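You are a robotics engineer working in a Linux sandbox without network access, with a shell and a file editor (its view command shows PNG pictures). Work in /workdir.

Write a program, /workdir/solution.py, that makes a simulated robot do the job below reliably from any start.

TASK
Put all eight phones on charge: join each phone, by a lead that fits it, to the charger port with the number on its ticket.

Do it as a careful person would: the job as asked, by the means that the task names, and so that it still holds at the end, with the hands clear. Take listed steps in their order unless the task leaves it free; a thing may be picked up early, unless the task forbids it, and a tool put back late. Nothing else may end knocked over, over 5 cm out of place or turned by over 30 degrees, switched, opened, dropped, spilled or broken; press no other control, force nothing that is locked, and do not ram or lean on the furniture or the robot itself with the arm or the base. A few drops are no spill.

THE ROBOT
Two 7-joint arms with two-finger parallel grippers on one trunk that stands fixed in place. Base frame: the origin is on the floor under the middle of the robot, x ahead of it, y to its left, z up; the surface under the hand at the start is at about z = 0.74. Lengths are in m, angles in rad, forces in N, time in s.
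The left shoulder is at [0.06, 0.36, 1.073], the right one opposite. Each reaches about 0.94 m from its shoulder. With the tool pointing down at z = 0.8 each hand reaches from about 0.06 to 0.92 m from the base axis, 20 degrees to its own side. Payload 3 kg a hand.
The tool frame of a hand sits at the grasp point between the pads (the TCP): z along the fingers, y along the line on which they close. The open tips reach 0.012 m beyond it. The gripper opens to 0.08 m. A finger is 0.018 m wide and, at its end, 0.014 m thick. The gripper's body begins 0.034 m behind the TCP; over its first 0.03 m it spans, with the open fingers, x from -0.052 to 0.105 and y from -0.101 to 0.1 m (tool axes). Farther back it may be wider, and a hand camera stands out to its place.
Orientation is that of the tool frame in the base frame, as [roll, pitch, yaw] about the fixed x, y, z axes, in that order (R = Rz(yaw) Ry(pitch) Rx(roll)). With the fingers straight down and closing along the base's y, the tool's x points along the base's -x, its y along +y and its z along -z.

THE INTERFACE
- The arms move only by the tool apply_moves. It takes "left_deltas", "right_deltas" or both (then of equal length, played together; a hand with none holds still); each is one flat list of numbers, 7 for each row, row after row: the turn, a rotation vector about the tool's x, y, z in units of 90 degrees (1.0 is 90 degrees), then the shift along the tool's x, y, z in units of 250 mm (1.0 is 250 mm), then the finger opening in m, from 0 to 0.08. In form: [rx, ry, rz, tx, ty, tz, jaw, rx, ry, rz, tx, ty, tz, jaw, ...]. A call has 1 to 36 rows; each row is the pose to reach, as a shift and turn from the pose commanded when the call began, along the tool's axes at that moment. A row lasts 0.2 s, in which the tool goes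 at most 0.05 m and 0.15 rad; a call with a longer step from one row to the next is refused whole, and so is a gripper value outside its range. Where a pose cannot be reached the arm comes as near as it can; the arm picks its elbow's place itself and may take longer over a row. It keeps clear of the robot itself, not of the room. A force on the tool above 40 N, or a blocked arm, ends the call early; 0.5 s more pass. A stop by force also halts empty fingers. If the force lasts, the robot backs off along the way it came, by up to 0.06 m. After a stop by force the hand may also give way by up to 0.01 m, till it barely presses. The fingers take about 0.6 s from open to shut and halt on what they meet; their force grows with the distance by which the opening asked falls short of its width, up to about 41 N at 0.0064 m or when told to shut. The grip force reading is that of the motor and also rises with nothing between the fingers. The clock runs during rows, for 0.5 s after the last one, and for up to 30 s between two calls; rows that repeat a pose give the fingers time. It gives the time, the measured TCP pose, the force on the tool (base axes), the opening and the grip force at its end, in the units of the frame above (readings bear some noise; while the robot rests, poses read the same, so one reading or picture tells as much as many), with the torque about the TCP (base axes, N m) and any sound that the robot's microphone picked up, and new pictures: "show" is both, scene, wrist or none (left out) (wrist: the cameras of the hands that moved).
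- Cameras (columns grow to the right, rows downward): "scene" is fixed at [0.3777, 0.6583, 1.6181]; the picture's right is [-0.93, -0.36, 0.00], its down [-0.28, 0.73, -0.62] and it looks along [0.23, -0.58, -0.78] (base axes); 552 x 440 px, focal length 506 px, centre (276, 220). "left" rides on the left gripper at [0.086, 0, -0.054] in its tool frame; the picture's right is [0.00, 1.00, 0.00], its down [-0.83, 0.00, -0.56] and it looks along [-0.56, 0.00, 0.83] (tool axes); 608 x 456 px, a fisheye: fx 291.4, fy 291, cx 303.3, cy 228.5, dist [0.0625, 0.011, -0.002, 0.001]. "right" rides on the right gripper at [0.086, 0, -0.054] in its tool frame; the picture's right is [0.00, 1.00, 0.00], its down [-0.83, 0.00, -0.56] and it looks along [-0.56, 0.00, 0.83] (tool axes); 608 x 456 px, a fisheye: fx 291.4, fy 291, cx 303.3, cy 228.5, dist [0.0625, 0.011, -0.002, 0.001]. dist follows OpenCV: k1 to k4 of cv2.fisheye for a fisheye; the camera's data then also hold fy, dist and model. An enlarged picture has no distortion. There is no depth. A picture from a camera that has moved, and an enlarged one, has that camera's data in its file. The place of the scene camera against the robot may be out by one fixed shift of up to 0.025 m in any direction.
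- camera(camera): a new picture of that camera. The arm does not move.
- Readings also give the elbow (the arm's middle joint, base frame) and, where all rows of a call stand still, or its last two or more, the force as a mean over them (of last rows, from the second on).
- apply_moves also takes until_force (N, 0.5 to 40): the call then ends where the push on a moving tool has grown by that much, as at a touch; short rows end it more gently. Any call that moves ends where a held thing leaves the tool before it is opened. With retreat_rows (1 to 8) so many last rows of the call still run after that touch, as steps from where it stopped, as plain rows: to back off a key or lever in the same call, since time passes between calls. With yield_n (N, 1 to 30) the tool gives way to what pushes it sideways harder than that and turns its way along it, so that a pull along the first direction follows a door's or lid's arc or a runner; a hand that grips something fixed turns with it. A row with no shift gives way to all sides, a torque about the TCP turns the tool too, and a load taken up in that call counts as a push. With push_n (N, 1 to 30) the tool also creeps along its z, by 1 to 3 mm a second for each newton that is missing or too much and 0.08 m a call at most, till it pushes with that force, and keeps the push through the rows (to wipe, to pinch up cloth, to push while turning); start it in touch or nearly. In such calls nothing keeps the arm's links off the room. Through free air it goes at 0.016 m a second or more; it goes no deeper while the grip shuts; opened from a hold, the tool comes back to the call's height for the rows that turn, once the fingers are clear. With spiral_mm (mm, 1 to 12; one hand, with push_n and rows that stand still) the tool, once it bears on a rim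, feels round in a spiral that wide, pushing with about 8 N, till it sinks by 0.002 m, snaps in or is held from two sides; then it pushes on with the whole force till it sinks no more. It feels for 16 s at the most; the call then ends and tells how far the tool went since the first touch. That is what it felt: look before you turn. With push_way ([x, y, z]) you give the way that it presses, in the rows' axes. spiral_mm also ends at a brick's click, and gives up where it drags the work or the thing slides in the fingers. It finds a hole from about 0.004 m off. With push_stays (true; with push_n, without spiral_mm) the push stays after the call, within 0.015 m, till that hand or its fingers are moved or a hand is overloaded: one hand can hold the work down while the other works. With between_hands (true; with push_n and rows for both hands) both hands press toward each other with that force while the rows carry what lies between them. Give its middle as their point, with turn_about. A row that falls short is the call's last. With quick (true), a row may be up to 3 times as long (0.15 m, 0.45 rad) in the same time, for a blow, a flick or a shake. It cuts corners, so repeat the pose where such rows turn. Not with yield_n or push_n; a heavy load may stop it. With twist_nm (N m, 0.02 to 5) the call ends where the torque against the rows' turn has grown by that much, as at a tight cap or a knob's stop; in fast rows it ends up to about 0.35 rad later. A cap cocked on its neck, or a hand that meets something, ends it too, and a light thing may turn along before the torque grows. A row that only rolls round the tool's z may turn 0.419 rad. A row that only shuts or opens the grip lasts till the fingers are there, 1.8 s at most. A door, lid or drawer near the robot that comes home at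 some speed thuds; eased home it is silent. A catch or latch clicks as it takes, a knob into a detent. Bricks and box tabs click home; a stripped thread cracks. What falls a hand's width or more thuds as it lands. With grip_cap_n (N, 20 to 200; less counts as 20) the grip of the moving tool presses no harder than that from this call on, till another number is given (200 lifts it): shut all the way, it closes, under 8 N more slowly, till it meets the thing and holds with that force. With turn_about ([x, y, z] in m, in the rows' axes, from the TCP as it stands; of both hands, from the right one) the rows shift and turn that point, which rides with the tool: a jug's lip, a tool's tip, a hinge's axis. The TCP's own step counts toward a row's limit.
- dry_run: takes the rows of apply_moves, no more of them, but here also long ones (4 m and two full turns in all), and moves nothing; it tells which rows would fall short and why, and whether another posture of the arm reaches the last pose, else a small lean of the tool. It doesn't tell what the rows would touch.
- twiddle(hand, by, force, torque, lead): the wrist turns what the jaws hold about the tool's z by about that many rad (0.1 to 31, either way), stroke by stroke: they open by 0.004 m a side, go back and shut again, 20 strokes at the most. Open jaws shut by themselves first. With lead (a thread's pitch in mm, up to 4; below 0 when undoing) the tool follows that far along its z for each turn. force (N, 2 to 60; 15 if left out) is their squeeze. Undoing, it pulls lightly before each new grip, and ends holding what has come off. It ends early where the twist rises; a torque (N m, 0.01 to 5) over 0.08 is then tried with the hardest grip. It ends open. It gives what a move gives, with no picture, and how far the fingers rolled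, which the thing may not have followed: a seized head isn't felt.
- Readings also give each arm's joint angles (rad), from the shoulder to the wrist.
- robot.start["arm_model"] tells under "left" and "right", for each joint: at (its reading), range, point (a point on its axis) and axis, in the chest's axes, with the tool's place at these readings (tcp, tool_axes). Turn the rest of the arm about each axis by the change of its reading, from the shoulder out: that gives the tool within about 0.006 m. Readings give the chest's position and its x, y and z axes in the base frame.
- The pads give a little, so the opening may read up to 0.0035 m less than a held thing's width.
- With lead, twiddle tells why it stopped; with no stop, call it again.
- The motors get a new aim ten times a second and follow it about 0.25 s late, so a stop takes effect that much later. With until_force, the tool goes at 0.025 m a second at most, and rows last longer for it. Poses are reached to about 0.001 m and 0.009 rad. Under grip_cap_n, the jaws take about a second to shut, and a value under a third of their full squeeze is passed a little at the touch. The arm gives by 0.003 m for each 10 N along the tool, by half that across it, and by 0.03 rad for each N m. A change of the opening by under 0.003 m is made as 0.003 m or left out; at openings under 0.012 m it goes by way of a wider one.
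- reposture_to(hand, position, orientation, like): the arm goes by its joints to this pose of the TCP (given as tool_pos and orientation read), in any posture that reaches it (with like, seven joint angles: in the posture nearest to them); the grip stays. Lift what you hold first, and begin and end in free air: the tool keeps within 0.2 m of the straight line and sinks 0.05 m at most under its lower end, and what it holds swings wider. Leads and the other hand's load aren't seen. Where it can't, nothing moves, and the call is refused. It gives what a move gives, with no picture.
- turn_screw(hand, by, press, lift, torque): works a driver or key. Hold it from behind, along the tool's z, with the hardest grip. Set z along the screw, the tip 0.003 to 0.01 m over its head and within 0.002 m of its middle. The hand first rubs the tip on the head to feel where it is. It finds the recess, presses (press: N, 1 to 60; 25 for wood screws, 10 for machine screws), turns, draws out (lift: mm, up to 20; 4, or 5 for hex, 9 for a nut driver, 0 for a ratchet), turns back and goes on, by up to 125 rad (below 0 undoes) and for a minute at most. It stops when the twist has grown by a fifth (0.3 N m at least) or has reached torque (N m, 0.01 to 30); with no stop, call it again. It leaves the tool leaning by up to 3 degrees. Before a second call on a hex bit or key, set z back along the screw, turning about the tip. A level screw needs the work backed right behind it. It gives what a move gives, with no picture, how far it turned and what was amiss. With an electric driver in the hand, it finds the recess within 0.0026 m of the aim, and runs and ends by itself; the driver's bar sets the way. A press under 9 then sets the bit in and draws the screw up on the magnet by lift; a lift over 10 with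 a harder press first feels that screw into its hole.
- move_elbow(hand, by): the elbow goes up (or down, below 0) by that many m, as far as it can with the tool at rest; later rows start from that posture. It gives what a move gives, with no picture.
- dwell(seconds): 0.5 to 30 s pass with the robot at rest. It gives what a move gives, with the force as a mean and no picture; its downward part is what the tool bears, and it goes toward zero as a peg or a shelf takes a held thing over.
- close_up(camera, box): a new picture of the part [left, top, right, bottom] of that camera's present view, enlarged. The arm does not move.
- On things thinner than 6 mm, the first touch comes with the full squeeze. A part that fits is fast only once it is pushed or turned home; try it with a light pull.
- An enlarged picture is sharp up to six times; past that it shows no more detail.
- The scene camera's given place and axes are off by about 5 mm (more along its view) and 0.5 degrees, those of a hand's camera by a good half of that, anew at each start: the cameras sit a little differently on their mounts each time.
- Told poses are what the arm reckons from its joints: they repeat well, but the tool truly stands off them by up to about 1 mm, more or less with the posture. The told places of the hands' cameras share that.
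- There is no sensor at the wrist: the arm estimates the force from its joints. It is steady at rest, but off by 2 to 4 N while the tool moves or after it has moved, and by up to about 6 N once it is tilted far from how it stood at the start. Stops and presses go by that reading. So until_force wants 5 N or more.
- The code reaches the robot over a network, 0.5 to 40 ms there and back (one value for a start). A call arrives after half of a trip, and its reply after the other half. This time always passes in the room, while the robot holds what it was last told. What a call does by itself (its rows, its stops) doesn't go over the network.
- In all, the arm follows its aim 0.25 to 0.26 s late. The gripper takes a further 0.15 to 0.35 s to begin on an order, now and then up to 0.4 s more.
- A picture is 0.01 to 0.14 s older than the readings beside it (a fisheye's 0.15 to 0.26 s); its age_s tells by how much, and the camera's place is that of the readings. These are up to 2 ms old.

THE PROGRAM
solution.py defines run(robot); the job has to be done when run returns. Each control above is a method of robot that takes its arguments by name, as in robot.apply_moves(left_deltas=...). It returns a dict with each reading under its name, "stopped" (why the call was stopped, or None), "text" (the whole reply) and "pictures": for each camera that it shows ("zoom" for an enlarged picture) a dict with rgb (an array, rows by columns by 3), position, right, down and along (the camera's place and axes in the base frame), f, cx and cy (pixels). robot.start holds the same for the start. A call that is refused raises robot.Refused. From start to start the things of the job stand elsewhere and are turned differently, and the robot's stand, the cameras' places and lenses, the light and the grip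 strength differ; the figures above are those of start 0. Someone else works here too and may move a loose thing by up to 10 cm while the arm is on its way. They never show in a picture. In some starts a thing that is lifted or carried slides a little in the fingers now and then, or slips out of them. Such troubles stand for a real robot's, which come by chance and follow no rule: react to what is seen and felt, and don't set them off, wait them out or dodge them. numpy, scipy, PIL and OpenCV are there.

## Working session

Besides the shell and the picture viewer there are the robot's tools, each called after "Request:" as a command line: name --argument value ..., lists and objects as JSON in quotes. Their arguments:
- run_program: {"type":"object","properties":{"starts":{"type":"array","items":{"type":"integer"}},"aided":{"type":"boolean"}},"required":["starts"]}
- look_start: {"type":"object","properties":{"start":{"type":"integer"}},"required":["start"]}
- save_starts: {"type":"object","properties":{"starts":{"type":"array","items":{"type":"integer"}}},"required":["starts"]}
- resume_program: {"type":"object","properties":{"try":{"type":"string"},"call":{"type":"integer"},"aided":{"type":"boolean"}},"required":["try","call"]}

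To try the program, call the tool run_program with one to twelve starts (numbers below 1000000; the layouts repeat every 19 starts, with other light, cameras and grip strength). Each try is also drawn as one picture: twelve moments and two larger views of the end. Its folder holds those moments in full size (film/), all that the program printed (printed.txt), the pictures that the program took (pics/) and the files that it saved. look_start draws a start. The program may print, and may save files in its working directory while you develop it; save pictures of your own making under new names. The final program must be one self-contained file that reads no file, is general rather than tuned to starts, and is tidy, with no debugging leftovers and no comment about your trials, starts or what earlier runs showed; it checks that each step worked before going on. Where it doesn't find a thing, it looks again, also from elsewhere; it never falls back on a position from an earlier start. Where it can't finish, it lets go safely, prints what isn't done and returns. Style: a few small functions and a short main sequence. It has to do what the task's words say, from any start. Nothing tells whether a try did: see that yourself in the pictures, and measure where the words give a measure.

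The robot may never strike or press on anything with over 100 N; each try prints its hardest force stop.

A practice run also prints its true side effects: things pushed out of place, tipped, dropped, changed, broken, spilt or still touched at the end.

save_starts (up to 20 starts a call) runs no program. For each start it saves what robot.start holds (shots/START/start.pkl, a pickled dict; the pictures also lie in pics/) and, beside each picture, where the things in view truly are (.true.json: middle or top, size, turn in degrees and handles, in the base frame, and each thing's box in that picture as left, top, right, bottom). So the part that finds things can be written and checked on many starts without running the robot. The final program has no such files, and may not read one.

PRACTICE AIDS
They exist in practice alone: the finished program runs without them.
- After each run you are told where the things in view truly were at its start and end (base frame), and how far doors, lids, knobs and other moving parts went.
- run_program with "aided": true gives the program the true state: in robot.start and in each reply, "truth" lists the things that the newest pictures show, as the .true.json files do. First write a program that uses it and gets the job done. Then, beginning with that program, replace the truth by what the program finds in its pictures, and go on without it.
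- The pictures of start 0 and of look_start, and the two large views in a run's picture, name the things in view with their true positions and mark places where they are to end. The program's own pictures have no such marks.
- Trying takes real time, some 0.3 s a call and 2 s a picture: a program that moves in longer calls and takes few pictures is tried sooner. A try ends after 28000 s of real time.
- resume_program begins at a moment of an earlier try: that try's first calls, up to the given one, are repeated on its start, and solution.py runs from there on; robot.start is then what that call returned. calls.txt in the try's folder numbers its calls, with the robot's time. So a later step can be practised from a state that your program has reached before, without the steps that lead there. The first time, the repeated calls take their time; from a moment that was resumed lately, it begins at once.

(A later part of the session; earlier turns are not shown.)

```bash
cd /workdir && cp -r src src_v6 && wc -l src/[a-h]_*.py && cat /tmp/side.txt | head -150
```

```text
  213 src/a_core.py
  183 src/b_rack.py
  185 src/c_plugs.py
  160 src/d_leads.py
  135 src/e_plan.py
  341 src/f_hands.py
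  205 src/g_job.py
 1422 total
35 11 A 0 L score 0.36 port dy 0.2 dz 0.4 hand 0.6 sym 0.1 need -0.4 0.2 | 9:1.8,0.3,-0. 24:7.8,0.2,0.1*
35 15 C 0 L score 0.89 port dy 0.4 dz 0.4 hand 0.5 sym 0.4 need -0.6 0.6 | 9:2.4,-0.4,0. 24:8.2,0.,-0.1*
35 20 A 1 L score 0.47 port dy 0.7 dz 0.4 hand 0.2 sym 0.2 need 0.3 4.8 | 9:-0.1,-0.3,0.5 24:2.,0.2,0.5
35 22 A 1 L score 0.33 port dy 0.6 dz 0.9 hand 0.1 sym 0.2 need 0.4 1.0 | 9:0.9,0.1,-0.6 24:4.4,0.2,-0.6 33:8.8,0.3,-2.2
35 24 A 1 L score 0.51 port dy 0.6 dz 0.4 hand 0.4 sym 0.0 need 0.2 0.6 | 9:5.5,0.1,-0.2 24:5.9,0.3,-0.2 33:8.4,0.1,-0.3
35 28 A 1 L score 0.36 port dy 0.4 dz 0.4 hand 0.2 sym -0.2 need 0.3 2.2 | 9:5.3,0.2,0.3 24:12.4,0.3,0.5*
35 32 r 1 L score 0.87 port dy 0.2 dz 0.5 hand 0.6 sym 0.1 need -0.5 -0.6 | 9:3.5,-0.3,0.2 24:9.9,-0.2,0.*
35 37 A 0 L score 0.35 port dy 0.9 dz 0.1 hand 0.1 sym 0.3 need 0.5 0.0 | 9:-0.,-0.4,0.2 24:8.5,0.3,0.3*
35 41 C 0 L score 0.72 port dy -0.1 dz 0.7 hand -0.5 sym 0.2 need 0.1 1.6 | 9:-4.8,-0.8,-0.5 24:-3.,-4.7,-2.
35 43 C 0 L score 0.58 port dy -0.2 dz 0.6 hand -0.2 sym 0.2 need -0.3 3.0 | 9:-0.7,-0.6,-0.7 24:5.8,-0.6,-0.4*
35 51 A 0 L score 0.57 port dy 0.8 dz 0.2 hand 0.5 sym 0.1 need 0.3 0.0 | 9:-0.1,-0.2,0.3 24:7.2,0.3,-0.1*
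35 55 C 0 L score 1.25 port dy -0.1 dz 0.6 hand 0.6 sym 0.1 need -0.8 1.4 | 9:3.,0.,0.4 24:7.4,-0.2,0.4*
35 69 A 0 R score 0.37 port dy -0.5 dz 0.9 hand -0.0 sym 0.8 need -1.3 1.4 | 9:2.7,-0.9,-0.6 24:4.6,-0.5,-0.4 33:9.9,-0.9,-0.4*
35 73 C 0 R score 0.60 port dy -0.1 dz 0.6 hand 0.7 sym 1.1 need -1.9 0.0 | 9:1.,-0.2,0.1 24:6.4,-0.6,-0.9*
35 78 A 0 R score 0.53 port dy -0.3 dz 0.4 hand 0.4 sym 0.9 need -1.7 -1.4 | 9:-0.7,0.3,0.2 24:-0.8,-0.,1.
35 80 A 0 R score 0.52 port dy -0.3 dz 0.4 hand -0.4 sym 0.8 need -0.7 -1.6 | 9:-0.,-0.4,-0.4 24:8.1,-0.9,-0.*
35 86 C 0 R score 0.60 port dy -0.2 dz 1.0 hand -1.4 sym 1.1 need 0.1 1.8 | 9:0.5,0.6,-0.1 24:5.9,-0.2,-0.3*
35 91 A 0 R score 0.50 port dy -0.4 dz 1.1 hand 0.2 sym 0.9 need -1.5 0.6 | 9:-0.8,-1.,-0.2 24:-0.3,-0.9,-1.1
35 93 A 0 R score 0.35 port dy -0.5 dz 1.0 hand 0.1 sym 0.8 need -1.3 1.0 | 9:-0.3,-0.6,-0.2 24:-0.1,-0.8,-0.6
35 95 A 0 R score 0.55 port dy -0.4 dz 0.7 hand -0.0 sym 1.0 need -1.4 2.0 | 9:-0.4,-0.9,-1. 24:0.4,-0.7,-2.1
35 99 A 0 R score 0.69 port dy -0.4 dz 0.9 hand -0.3 sym 1.0 need -1.2 3.4 | 9:-1.3,0.6,0.3 24:-1.1,0.5,-1.
35 101 A 0 R score 0.54 port dy -0.5 dz 0.8 hand -0.2 sym 0.9 need -1.2 4.0 | 9:-1.,-0.2,0.2 24:7.7,-0.8,-0.7*
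35 105 C 0 R score 0.71 port dy -0.0 dz 0.4 hand 0.9 sym 0.7 need -1.6 -0.6 | 9:-0.3,-0.2,-0.3 24:5.7,-0.8,-0.6*
35 116 A 1 R score 0.66 port dy -0.0 dz 1.2 hand 0.3 sym 1.2 need -1.6 3.6 | 9:-0.2,0.3,-0.4 24:0.3,0.3,0.2
35 118 A 1 R score 0.31 port dy -0.4 dz 2.0 hand -0.5 sym 0.8 need -0.6 4.6 | 9:0.7,-0.2,0.3 24:2.7,-0.6,-0.3 33:9.,-0.8,-2.8
35 120 A 1 R score 0.42 port dy -0.2 dz 0.9 hand 0.1 sym 1.0 need -1.3 -0.4 | 9:6.6,-0.2,0.3 24:7.1,0.9,-0. 33:9.6,0.1,-2.7
35 124 A 1 R score 0.48 port dy -0.2 dz 0.8 hand 0.5 sym 0.9 need -1.6 -7.6 | 9:14.2,-0.2,0.5 24:15.1,-0.6,0.6
35 126 A 1 R score 0.44 port dy -0.4 dz 1.1 hand -0.2 sym 0.8 need -1.0 -7.6 | 9:16.1,-0.8,-1.5 24:17.1,-0.8,-1.8
35 128 A 1 R score 0.58 port dy -0.3 dz 0.4 hand -0.0 sym 0.9 need -1.2 -7.0 | 9:13.6,-0.4,0.3 24:13.8,-0.3,0.4
35 133 A 1 R score 0.41 port dy -0.3 dz 0.9 hand 0.3 sym 0.9 need -1.4 5.4 | 9:3.3,-0.6,0.3 24:4.4,-0.7,0.2 33:11.9,-0.9,-1.*
35 137 r 1 R score 0.70 port dy -0.0 dz 1.0 hand 0.3 sym 0.9 need -1.2 0.4 | 9:4.2,-0.8,-0.3 24:8.6,-0.6,-0.1*
36 11 A 0 L score 0.64 port dy -0.1 dz 0.8 hand 0.4 sym -0.2 need -0.4 -1.2 | 9:3.8,-0.4,1.1 24:8.5,-0.7,1.4*
36 15 C 0 L score 0.89 port dy 0.0 dz 0.8 hand -0.1 sym -0.2 need 0.3 0.4 | 9:3.9,-0.4,0.4 24:9.3,-0.2,0.5*
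36 20 A 1 L score 0.58 port dy 0.1 dz 0.5 hand 0.4 sym -0.2 need -0.2 3.6 | 9:3.6,0.,0.2 24:9.1,-0.2,0.3*
36 24 r 1 L score 0.47 port dy 0.1 dz 0.7 hand 1.1 sym 0.1 need -1.1 -0.1 | 9:5.3,-0.1,-0.7 24:10.9,-0.1,-1.*
36 29 A 0 L score 0.51 port dy 0.1 dz 0.9 hand 0.0 sym 0.2 need -0.2 0.4 | 9:2.8,-0.1,-0.1 24:8.9,-0.2,-0.*
36 33 C 0 L score 0.69 port dy 0.0 dz 0.8 hand -0.3 sym -0.1 need 0.3 -0.4 | 9:3.7,-0.2,-0.1 24:8.4,0.1,-0.4*
36 40 A 0 L score 0.65 port dy 0.2 dz 1.3 hand -0.3 sym 0.1 need 0.4 0.8 | 9:3.9,-0.3,0.1 24:9.,-0.1,0.5*
36 44 C 0 L score 1.04 port dy -0.2 dz 1.0 hand 0.3 sym -0.4 need -0.1 0.2 | 9:5.9,-0.1,-0.1 24:9.3,-0.3,-0.1*
36 58 A 0 R score 0.83 port dy 0.5 dz 0.2 hand 0.3 sym 0.1 need 0.1 -0.2 | 9:4.1,0.3,0. 24:9.8,0.7,-0.5*
36 62 C 0 R score 0.65 port dy 0.4 dz 0.7 hand 0.3 sym 0.0 need 0.0 1.0 | 9:4.3,0.4,-0.3 24:8.2,0.4,-0.4*
36 67 A 0 R score 0.27 port dy 1.0 dz -1.4 hand 0.2 sym 0.2 need 0.7 -0.2 | 9:3.5,0.5,-0.2 24:9.5,0.8,0.1*
36 73 C 0 R score 0.58 port dy 0.3 dz 0.4 hand -0.3 sym 0.2 need 0.5 -0.2 | 9:5.,0.5,0.2 24:8.6,1.,-0.2*
36 80 A 1 R score 0.65 port dy 0.4 dz 0.1 hand 0.5 sym 0.2 need -0.2 2.8 | 9:3.7,0.3,0.3 24:9.4,0.6,0.4*
36 84 r 1 R score 0.82 port dy 0.1 dz 0.6 hand -0.6 sym 0.2 need 0.5 -1.2 | 9:6.,0.2,0.7 24:10.8,0.1,0.5*
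36 91 A 0 R score 0.54 port dy 0.4 dz 0.3 hand -0.9 sym -0.2 need 1.5 0.6 | 9:3.7,0.6,0.1 24:9.9,0.6,0.3*
36 95 C 0 R score 0.59 port dy -0.2 dz 0.6 hand 0.5 sym -0.3 need -0.4 0.0 | 9:5.,-0.5,-0.2 24:8.1,-0.2,-0.2*
37 11 A 0 L score 0.38 port dy -0.1 dz -0.4 hand 0.2 sym -1.1 need 0.8 0.0 | 9:2.5,0.5,-0.8 24:4.9,0.5,-0.9 33:9.8,0.7,-1.*
37 19 C 0 L score 0.87 port dy 0.2 dz 0.0 hand 0.5 sym -1.1 need 0.9 -1.8 | 9:2.4,0.1,-0.2 24:7.5,0.7,-0.1*
37 24 A 1 L score 0.62 port dy -0.1 dz -0.2 hand 0.1 sym -1.2 need 1.0 3.2 | 9:1.7,0.4,0.7 24:10.3,0.5,0.2*
37 30 r 1 L score 0.73 port dy 0.3 dz -0.1 hand 0.1 sym -1.1 need 1.2 0.0 | 9:3.5,0.2,0.5 24:8.4,0.4,-0.2*
37 35 A 0 L score 0.56 port dy -0.3 dz -0.5 hand 0.6 sym -1.2 need 0.3 -0.6 | 9:-0.3,-0.2,-0.4 24:8.5,0.6,-0.1*
37 39 C 0 L score 0.81 port dy 0.3 dz -0.3 hand 0.2 sym -1.1 need 1.2 3.2 | 9:-1.2,0.2,0.4 24:1.2,0.8,-0.1
37 41 C 0 L score 0.88 port dy 0.0 dz -0.4 hand 0.2 sym -1.0 need 0.8 3.8 | 9:-1.7,0.3,-0.4 24:-0.9,0.5,-0.9
37 44 C 0 L score 0.80 port dy 0.5 dz 0.1 hand 0.5 sym -1.1 need 1.1 3.0 | 9:-0.4,0.4,-0.6 24:3.9,0.5,-0.3 33:6.1,0.6,-0.2*
37 52 A 0 L score 0.71 port dy -0.2 dz -0.4 hand 0.5 sym -1.2 need 0.5 -1.4 | 9:1.8,0.3,0.1 24:10.1,0.3,0.2*
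37 56 C 0 L score 1.11 port dy 0.6 dz -0.1 hand 0.9 sym -0.9 need 0.5 1.6 | 9:-1.4,-1.,-0.3 24:-1.,-1.8,-0.1
37 58 C 0 L score 1.03 port dy 0.4 dz 0.0 hand -0.4 sym -1.1 need 1.9 1.8 | 9:-1.,-0.4,-0.2 24:-0.8,-0.5,0.1
37 61 C 0 L score 0.89 port dy 1.0 dz 0.0 hand 0.4 sym -1.0 need 1.6 2.2 | 9:-0.7,-0.9,-0.5 24:-0.2,-1.2,-0.8
37 66 C 0 L score 1.14 port dy 0.6 dz -0.2 hand 0.0 sym -1.1 need 1.6 1.2 | 9:-0.3,-0.2,-0.4 24:0.2,-0.4,-0.6
37 68 C 0 L score 1.22 port dy 0.7 dz -0.2 hand -0.1 sym -1.1 need 1.9 1.0 | 9:0.7,0.2,0.2 24:6.2,0.7,0.2*
37 83 A 0 R score 0.73 port dy -0.4 dz 0.0 hand 0.3 sym -1.2 need 0.5 -0.2 | 9:4.,0.7,0. 24:8.9,1.1,-0.4*
37 87 C 0 R score 0.81 port dy 0.3 dz -0.2 hand 0.1 sym -1.1 need 1.3 0.0 | 9:4.4,0.5,0.3 24:8.5,0.9,0.2*
37 92 A 0 R score 0.59 port dy -0.3 dz 0.0 hand -0.8 sym -1.2 need 1.7 -0.4 | 9:3.9,0.8,0.1 24:9.,1.1,0.1*
37 98 C 0 R score 0.87 port dy 0.3 dz 0.2 hand -0.4 sym -1.0 need 1.6 0.6 | 9:2.5,0.5,0.1 24:8.,1.7,-0.1*
37 105 A 0 R score 0.56 port dy -0.4 dz 0.3 hand 0.2 sym -1.1 need 0.6 1.6 | 9:1.4,0.5,0.2 24:8.3,0.9,-0.1*
37 111 C 0 R score 0.79 port dy 0.1 dz -0.1 hand 0.3 sym -1.4 need 1.3 0.8 | 9:3.1,0.1,1.2 24:7.3,0.4,0.6*
37 118 A 1 R score 0.30 port dy -0.2 dz 0.4 hand -0.4 sym -1.1 need 1.4 5.0 | 9:2.,0.7,0.2 24:4.1,1.,0. 33:8.2,1.,-1.3
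37 120 A 1 R score 0.43 port dy -0.3 dz 0.1 hand 0.1 sym -1.2 need 0.8 0.0 | 9:2.8,0.4,0.1 24:11.9,1.1,-0.9*
37 124 r 1 R score 0.68 port dy 0.0 dz 0.4 hand -0.3 sym -1.5 need 1.8 -5.8 | 9:3.1,0.7,-0.7 24:9.1,0.8,-2.2 33:17.2,0.8,-2.3
37 127 r 1 R score 0.92 port dy 0.7 dz 0.2 hand 0.3 sym -1.1 need 1.5 1.2 | 9:16.7,-0.1,-0.4 24:17.,-0.2,-0.5
37 131 r 1 R score 1.08 port dy 0.6 dz -0.2 hand 0.7 sym -1.2 need 1.1 0.2 | 9:17.,1.4,-0.8 24:17.1,1.3,-0.9
37 138 r 1 R score 1.01 port dy 0.2 dz -0.0 hand -0.3 sym -1.2 need 1.7 -1.2 | 9:5.8,0.6,0.4 24:10.6,0.9,0.2*
38 11 A 0 L score 0.29 port dy -0.7 dz -0.2 hand -0.1 sym 0.2 need -0.9 0.6 | 9:3.1,-0.9,-0.2 24:8.5,-1.2,-0.2*
38 17 C 0 L score 0.95 port dy 0.1 dz 0.2 hand -1.3 sym 0.7 need 0.7 0.0 | 9:2.9,-0.,-1.1 24:8.5,-0.6,-1.4*
38 22 A 0 L score 0.85 port dy -0.5 dz 0.4 hand -0.3 sym 0.4 need -0.7 0.2 | 9:2.9,-1.,0.3 24:8.7,-1.2,0.3*
38 29 A 0 L score 0.40 port dy -0.4 dz -0.0 hand 0.7 sym 0.6 need -1.7 0.0 | 9:3.6,-0.5,-0.2 24:9.1,-1.1,0.*
38 43 A 0 L score 0.63 port dy -0.7 dz 0.3 hand -0.3 sym 0.1 need -0.5 0.4 | 9:3.5,-0.7,0.4 24:8.8,-1.1,0.5*
38 54 C 0 L score 1.15 port dy 0.4 dz 0.3 hand 0.5 sym 0.2 need -0.2 0.4 | 9:5.5,-0.5,-0.4 24:9.,-0.7,-0.4*
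38 59 A 1 L score 0.71 port dy -0.5 dz 0.5 hand 0.2 sym 0.3 need -1.1 3.8 | 9:3.8,-1.,0.6 24:9.3,-1.1,0.9*
38 63 r 1 L score 0.97 port dy -0.0 dz 0.3 hand -0.0 sym 0.3 need -0.3 -1.6 | 9:5.6,-0.5,-0.1 24:11.,-0.7,-0.1*
38 68 A 0 L score 0.47 port dy -0.7 dz -0.1 hand 0.3 sym 0.1 need -1.1 -0.2 | 9:3.5,-0.6,0.3 24:9.5,-1.2,0.*
38 72 C 0 L score 0.87 port dy 0.2 dz 0.6 hand 0.6 sym 0.2 need -0.5 -0.4 | 9:4.7,-0.1,0.5 24:9.8,-0.9,0.7*
38 86 A 0 R score 0.81 port dy -1.4 dz 0.3 hand -1.2 sym 0.2 need -0.4 -0.4 | 9:0.4,-0.4,0. 24:3.7,-1.4,0. 33:9.4,-1.4,-0.2*
38 90 C 0 R score 1.11 port dy -0.7 dz -0.1 hand -0.2 sym 0.2 need -0.7 0.2 | 9:0.5,-0.4,0.5 24:6.6,-0.8,-0.1*
38 97 A 0 R score 0.45 port dy -1.7 dz -0.2 hand -0.1 sym 0.0 need -1.6 0.8 | 9:-1.4,-0.1,-0.3 24:-0.9,0.5,-1.
38 99 A 0 R score 0.42 port dy -1.6 dz -0.2 hand 0.6 sym 0.1 need -2.2 1.0 | 9:-0.7,0.,-0.2 24:-0.4,0.1,-0.5
38 101 A 0 R score 0.75 port dy -1.5 dz -0.3 hand 0.2 sym 0.2 need -1.9 2.2 | 9:-0.2,-0.1,0.4 24:0.3,0.2,0.
38 105 A 0 R score 0.42 port dy -1.5 dz 0.1 hand -0.4 sym 0.1 need -1.3 -0.8 | 9:0.4,0.2,-0.1 24:0.4,0.5,-0.2
38 107 A 0 R score 0.65 port dy -1.7 dz -0.3 hand -0.4 sym 0.2 need -1.4 -0.6 | 9:0.2,0.,-0.4 24:0.5,-0.2,0.1
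38 109 A 0 R score 0.51 port dy -1.7 dz -0.1 hand -0.0 sym 0.1 need -1.7 0.4 | 9:0.2,0.3,-0. 24:0.7,0.1,-0.7
38 114 A 0 R score 0.42 port dy -1.8 dz -0.2 hand 0.2 sym 0.2 need -2.1 1.2 | 9:1.3,-1.5,-0.2 24:4.3,-1.6,-1.1 33:9.2,-1.4,-0.6*
38 120 C 0 R score 1.13 port dy -0.7 dz -0.1 hand -0.3 sym 0.3 need -0.7 1.2 | 9:0.4,-0.3,0.2 24:6.6,-0.2,-0.6*
38 125 A 0 R score 0.66 port dy -1.5 dz -0.5 hand 0.0 sym 0.5 need -2.0 -1.6 | 9:-1.3,0.,1. 24:-1.,0.,-0.5
38 127 A 0 R score 0.58 port dy -1.5 dz -0.4 hand -0.2 sym 0.6 need -1.8 -1.4 | 9:-1.,0.3,-0.6 24:-0.7,0.4,-0.7
38 129 A 0 R score 0.31 port dy -1.7 dz -0.4 hand -0.0 sym 0.2 need -1.9 -0.2 | 9:-0.9,0.1,0.5 24:0.7,0.1,-1.6
38 133 A 0 R score 0.30 port dy -1.6 dz -0.7 hand 0.3 sym 0.2 need -2.2 -0.4 | 9:-0.1,-0.2,0.2 24:-0.1,-0.4,-0.1
38 135 A 0 R score 0.70 port dy -1.4 dz 0.1 hand 0.4 sym 0.5 need -2.2 -0.6 | 9:0.2,0.4,-0.1 24:0.4,0.3,-0.2
38 137 A 0 R score 0.50 port dy -1.7 dz -0.6 hand 0.1 sym -0.2 need -1.6 0.6 | 9:0.4,0.3,0.3 24:0.8,0.4,0.1
38 142 A 0 R score 0.59 port dy -1.7 dz -0.2 hand -0.4 sym 0.2 need -1.5 -0.6 | 9:-2.5,0.4,0.2 24:-1.6,0.5,-0.5
38 144 A 0 R score 0.32 port dy -1.6 dz -0.4 hand 0.3 sym 0.2 need -2.1 0.4 | 9:-1.6,0.4,-0.1 24:-1.1,0.4,-1.1
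38 146 A 0 R score 0.39 port dy -1.6 dz -0.0 hand 0.0 sym 0.1 need -1.7 1.4 | 9:-1.,0.3,-0.1 24:-0.1,-0.1,-1.1
38 150 A 0 R score 0.61 port dy -1.4 dz -0.3 hand -0.1 sym 0.2 need -1.5 -0.4 | 9:0.5,-0.1,0.2 24:0.7,0.3,0.4
38 152 A 0 R score 0.69 port dy -1.4 dz 0.1 hand -0.7 sym 0.3 need -1.0 -0.2 | 9:0.7,0.4,0.5 24:0.8,0.1,0.1
38 154 A 0 R score 0.48 port dy -1.6 dz -0.5 hand 0.7 sym 0.2 need -2.5 0.4 | 9:0.7,0.,0.6 24:1.,0.,0.5
38 161 A 0 R score 0.45 port dy -1.7 dz -0.4 hand -0.7 sym 0.4 need -1.4 -0.2 | 9:-1.1,0.4,-0.4 24:-0.8,0.3,-0.9
38 163 A 0 R score 0.53 port dy -0.9 dz 0.0 hand 0.2 sym 0.1 need -1.1 0.2 | 9:-0.8,-0.5,0. 24:-0.4,0.1,-1.1
38 165 A 0 R score 0.43 port dy -1.9 dz -0.2 hand 0.1 sym 0.0 need -2.0 1.6 | 9:0.1,-0.6,-0.4 24:2.3,-1.7,-1.3 33:10.7,-1.8,-2.7
38 169 A 0 R score 0.56 port dy -1.8 dz -0.8 hand -0.8 sym 0.0 need -1.0 -4.4 | 9:6.8,0.2,0.1 24:6.9,0.1,0.1 33:7.1,-0.8,-0.
38 171 A 0 R score 0.57 port dy -1.5 dz -0.4 hand 0.1 sym 0.1 need -1.7 -4.4 | 9:6.7,0.1,-0.6 24:6.7,0.1,-0.2 33:8.4,-0.2,-0.8
38 173 A 0 R score 0.60 port dy -1.5 dz -0.6 hand -0.3 sym 0.2 need -1.4 1.2 | 9:8.6,-0.,0.4 24:9.1,-0.1,-0.5 33:10.4,0.1,-2.1
38 180 A 0 R score 0.43 port dy -1.6 dz 0.2 hand 0.5 sym -0.2 need -1.8 1.2 | 9:-1.1,-0.4,0.1 24:-0.7,0.,-0.7
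38 182 A 0 R score 0.36 port dy -1.5 dz -0.1 hand 0.3 sym 0.2 need -2.0 1.2 | 9:-1.,0.,-0.7 24:-0.6,0.3,-1.5
38 184 A 0 R score 0.52 port dy -1.8 dz -0.2 hand 0.7 sym -0.2 need -2.2 2.0 | 9:-0.3,-0.4,-0.7 24:2.,0.,-4.3
38 188 A 0 R score 0.57 port dy -1.4 dz -0.3 hand 0.4 sym 0.2 need -2.1 -1.4 | 9:2.5,-0.1,-0.1 24:2.5,-0.1,-0. 33:6.4,0.4,-5.3
38 190 A 0 R score 0.44 port dy -1.5 dz -0.1 hand -0.3 sym 0.3 need -1.5 0.6 | 9:6.1,0.3,0.6 24:6.2,0.1,0.6 33:6.6,0.5,-0.2
38 192 A 0 R score 0.39 port dy -1.5 dz 0.1 hand -0.0 sym 0.3 need -1.8 4.0 | 9:6.8,-0.6,-0.5 24:6.8,-0.3,-0.9 33:7.1,-0.1,-1.1
38 199 A 0 R score 0.45 port dy -2.0 dz -0.4 hand -0.5 sym 0.2 need -1.8 -1.4 | 9:6.8,0.2,0.4 24:6.8,0.1,0.3 33:7.5,0.1,-1.
38 201 A 0 R score 0.36 port dy -1.5 dz -0.2 hand 0.3 sym 0.2 need -2.1 0.0 | 9:7.3,0.3,0.6 24:7.5,0.1,-0.8 33:9.4,0.3,-2.6
38 203 A 0 R score 0.33 port dy -1.9 dz 2.4 hand -0.7 sym 0.2 need -1.4 4.4 | 9:10.2,-0.,0.2 24:10.4,0.3,0.2 33:10.4,0.4,-0.2
38 213 A 1 R score 0.72 port dy -1.6 dz 0.1 hand -0.8 sym 0.3 need -1.1 3.2 | 9:-0.2,0.3,-0.4 24:-0.1,0.4,-0.
38 215 A 1 R score 0.59 port dy -1.2 dz -0.2 hand 0.1 sym 0.5 need -1.8 2.8 | 9:-0.1,-0.3,0.2 24:0.2,-0.2,-1.2
38 217 A 1 R score 0.48 port dy -1.5 dz -0.0 hand 0.4 sym 0.3 need -2.3 4.0 | 9:0.8,-1.1,-1. 24:4.5,-1.5,-1.4 33:8.7,-1.5,-3.1
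38 221 A 1 R score 0.62 port dy -1.6 dz -0.2 hand 0.7 sym 0.3 need -2.6 1.6 | 9:4.6,-0.4,0. 24:4.3,0.1,-0.6 33:8.6,0.4,-2.8
38 223 A 1 R score 0.51 port dy -1.9 dz 0.2 hand 0.2 sym 0.1 need -2.1 -2.2 | 9:8.4,0.5,0.3 24:8.6,0.6,0.1 33:8.6,0.5,-0.2
38 225 A 1 R score 0.61 port dy -1.5 dz 0.5 hand 0.1 sym 0.2 need -1.8 -1.2 | 9:9.1,0.4,-0.1 24:9.1,0.2,-0.2 33:9.3,0.3,-0.2
39 11 A 1 L score 0.56 port dy -0.8 dz 0.3 hand -0.1 sym -0.6 need -0.2 6.0 | 9:1.1,-0.1,0.7 24:5.7,-0.5,1.1 33:11.7,-0.4,0.8*
39 15 r 1 L score 0.66 port dy -0.5 dz 0.7 hand -0.7 sym -0.2 need 0.3 0.8 | 9:4.3,0.2,-0.9 24:10.7,-0.3,-1.3*
39 20 A 0 L score 0.55 port dy -0.9 dz 0.5 hand -0.2 sym -0.7 need -0.0 -0.2 | 9:3.2,-0.4,-0.1 24:9.,-0.4,0.*
39 24 C 0 L score 0.77 port dy -0.7 dz 0.3 hand -0.1 sym -0.4 need -0.2 1.0 | 9:3.7,-0.6,-0. 24:8.4,0.2,-0.5*
39 29 A 0 L score 0.48 port dy -0.7 dz 0.7 hand 0.1 sym -0.3 need -0.5 -0.4 | 9:4.1,-0.1,0.3 24:10.,-0.4,0.3*
39 37 C 0 L score 0.87 port dy -0.5 dz 0.6 hand -0.8 sym 0.2 need 0.2 0.8 | 9:2.4,0.7,-0.1 24:7.2,0.3,0.1*
39 42 A 0 L score 0.32 port dy 1.0 dz 0.8 hand 0.5 sym -0.1 need 0.7 4.4 | 9:7.2,-0.1,-0.9 24:11.6,-0.5,-2.9 33:13.6,-0.4,-3.3
39 44 A 0 L score 0.12 port dy -1.0 dz 0.9 hand -0.2 sym -0.2 need -0.5 0.2 | 9:16.6,-0.5,-1. 24:16.5,-0.3,-0.3
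39 46 A 0 L score 0.14 port dy -1.0 dz -2.1 hand 0.2 sym -0.6 need -0.7 1.4 | 9:16.8,0.2,-0.7 24:16.7,0.1,-0.8
39 72 A 0 L score 0.70 port dy -0.9 dz 0.2 hand 0.4 sym -0.5 need -0.8 -0.8 | 9:4.2,-0.4,-0.5 24:10.,-0.5,-0.3*
39 78 C 0 L score 1.14 port dy -0.5 dz 0.8 hand -0.9 sym 0.1 need 0.3 0.8 | 9:2.5,-0.2,-0.2 24:7.8,0.2,-0.2*
39 94 A 0 R score 0.89 port dy -0.5 dz -0.0 hand 0.4 sym -0.2 need -0.7 -1.2 | 9:3.3,-0.1,0.2 24:9.7,0.,0.5*
39 98 C 0 R score 0.85 port dy -0.7 dz -0.1 hand -0.6 sym -0.6 need 0.5 -5.6 | 9:5.2,0.7,0.3 24:5.3,0.7,-0.1 33:5.9,0.4,-1.5
39 100 C 0 R score 0.87 port dy -0.8 dz -0.0 hand 0.5 sym -0.3 need -1.0 -3.0 | 9:5.1,0.,-0.8 24:11.6,-0.1,-0.9*
39 106 A 0 R score 0.63 port dy -0.8 dz -0.1 hand 0.6 sym -0.7 need -0.8 -0.8 | 9:3.1,0.1,0. 24:9.7,-0.1,-0.1*
39 111 A 0 R score 0.64 port dy -0.5 dz -0.1 hand -0.2 sym -0.5 need 0.1 -0.4 | 9:2.9,0.1,-0.1 24:9.1,-0.2,0.*
39 123 A 0 R score 0.64 port dy -0.4 dz -0.2 hand 0.3 sym -0.3 need -0.5 -1.6 | 9:3.,0.,0.9 24:9.3,0.1,0.9*
39 131 A 0 R score 0.75 port dy -0.8 dz -0.1 hand -0.1 sym -0.5 need -0.2 -0.6 | 9:2.4,0.1,-0.7 24:8.9,0.,-0.2*
39 139 A 0 R score 0.49 port dy -0.6 dz 0.2 hand 0.3 sym -0.5 need -0.5 -0.4 | 9:2.5,0.1,-0.1 24:9.1,0.1,0.*
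39 147 A 0 R score 0.73 port dy -0.6 dz 0.6 hand 0.2 sym -0.5 need -0.3 0.6 | 9:2.4,0.,0.1 24:9.2,-0.1,-0.2*
39 155 A 0 R score 0.78 port dy -0.8 dz -0.0 hand -0.5 sym -0.6 need 0.3 -0.2 | 9:2.5,0.2,0.4 24:9.,0.1,0.*
39 163 A 0 R score 0.70 port dy -0.9 dz 0.3 hand 0.4 sym -0.8 need -0.6 -0.4 | 9:2.5,-0.2,-0.2 24:9.5,0.1,0.1*
39 175 A 0 R score 0.67 port dy -0.6 dz -0.1 hand 0.0 sym -0.5 need -0.1 -0.6 | 9:2.1,0.1,1.1 24:9.,0.1,0.5*
40 11 A 1 L score 0.53 port dy 0.9 dz 0.2 hand 0.1 sym -0.2 need 1.1 3.6 | 9:0.4,-0.8,-0.7 24:0.4,-1.7,0.2
```

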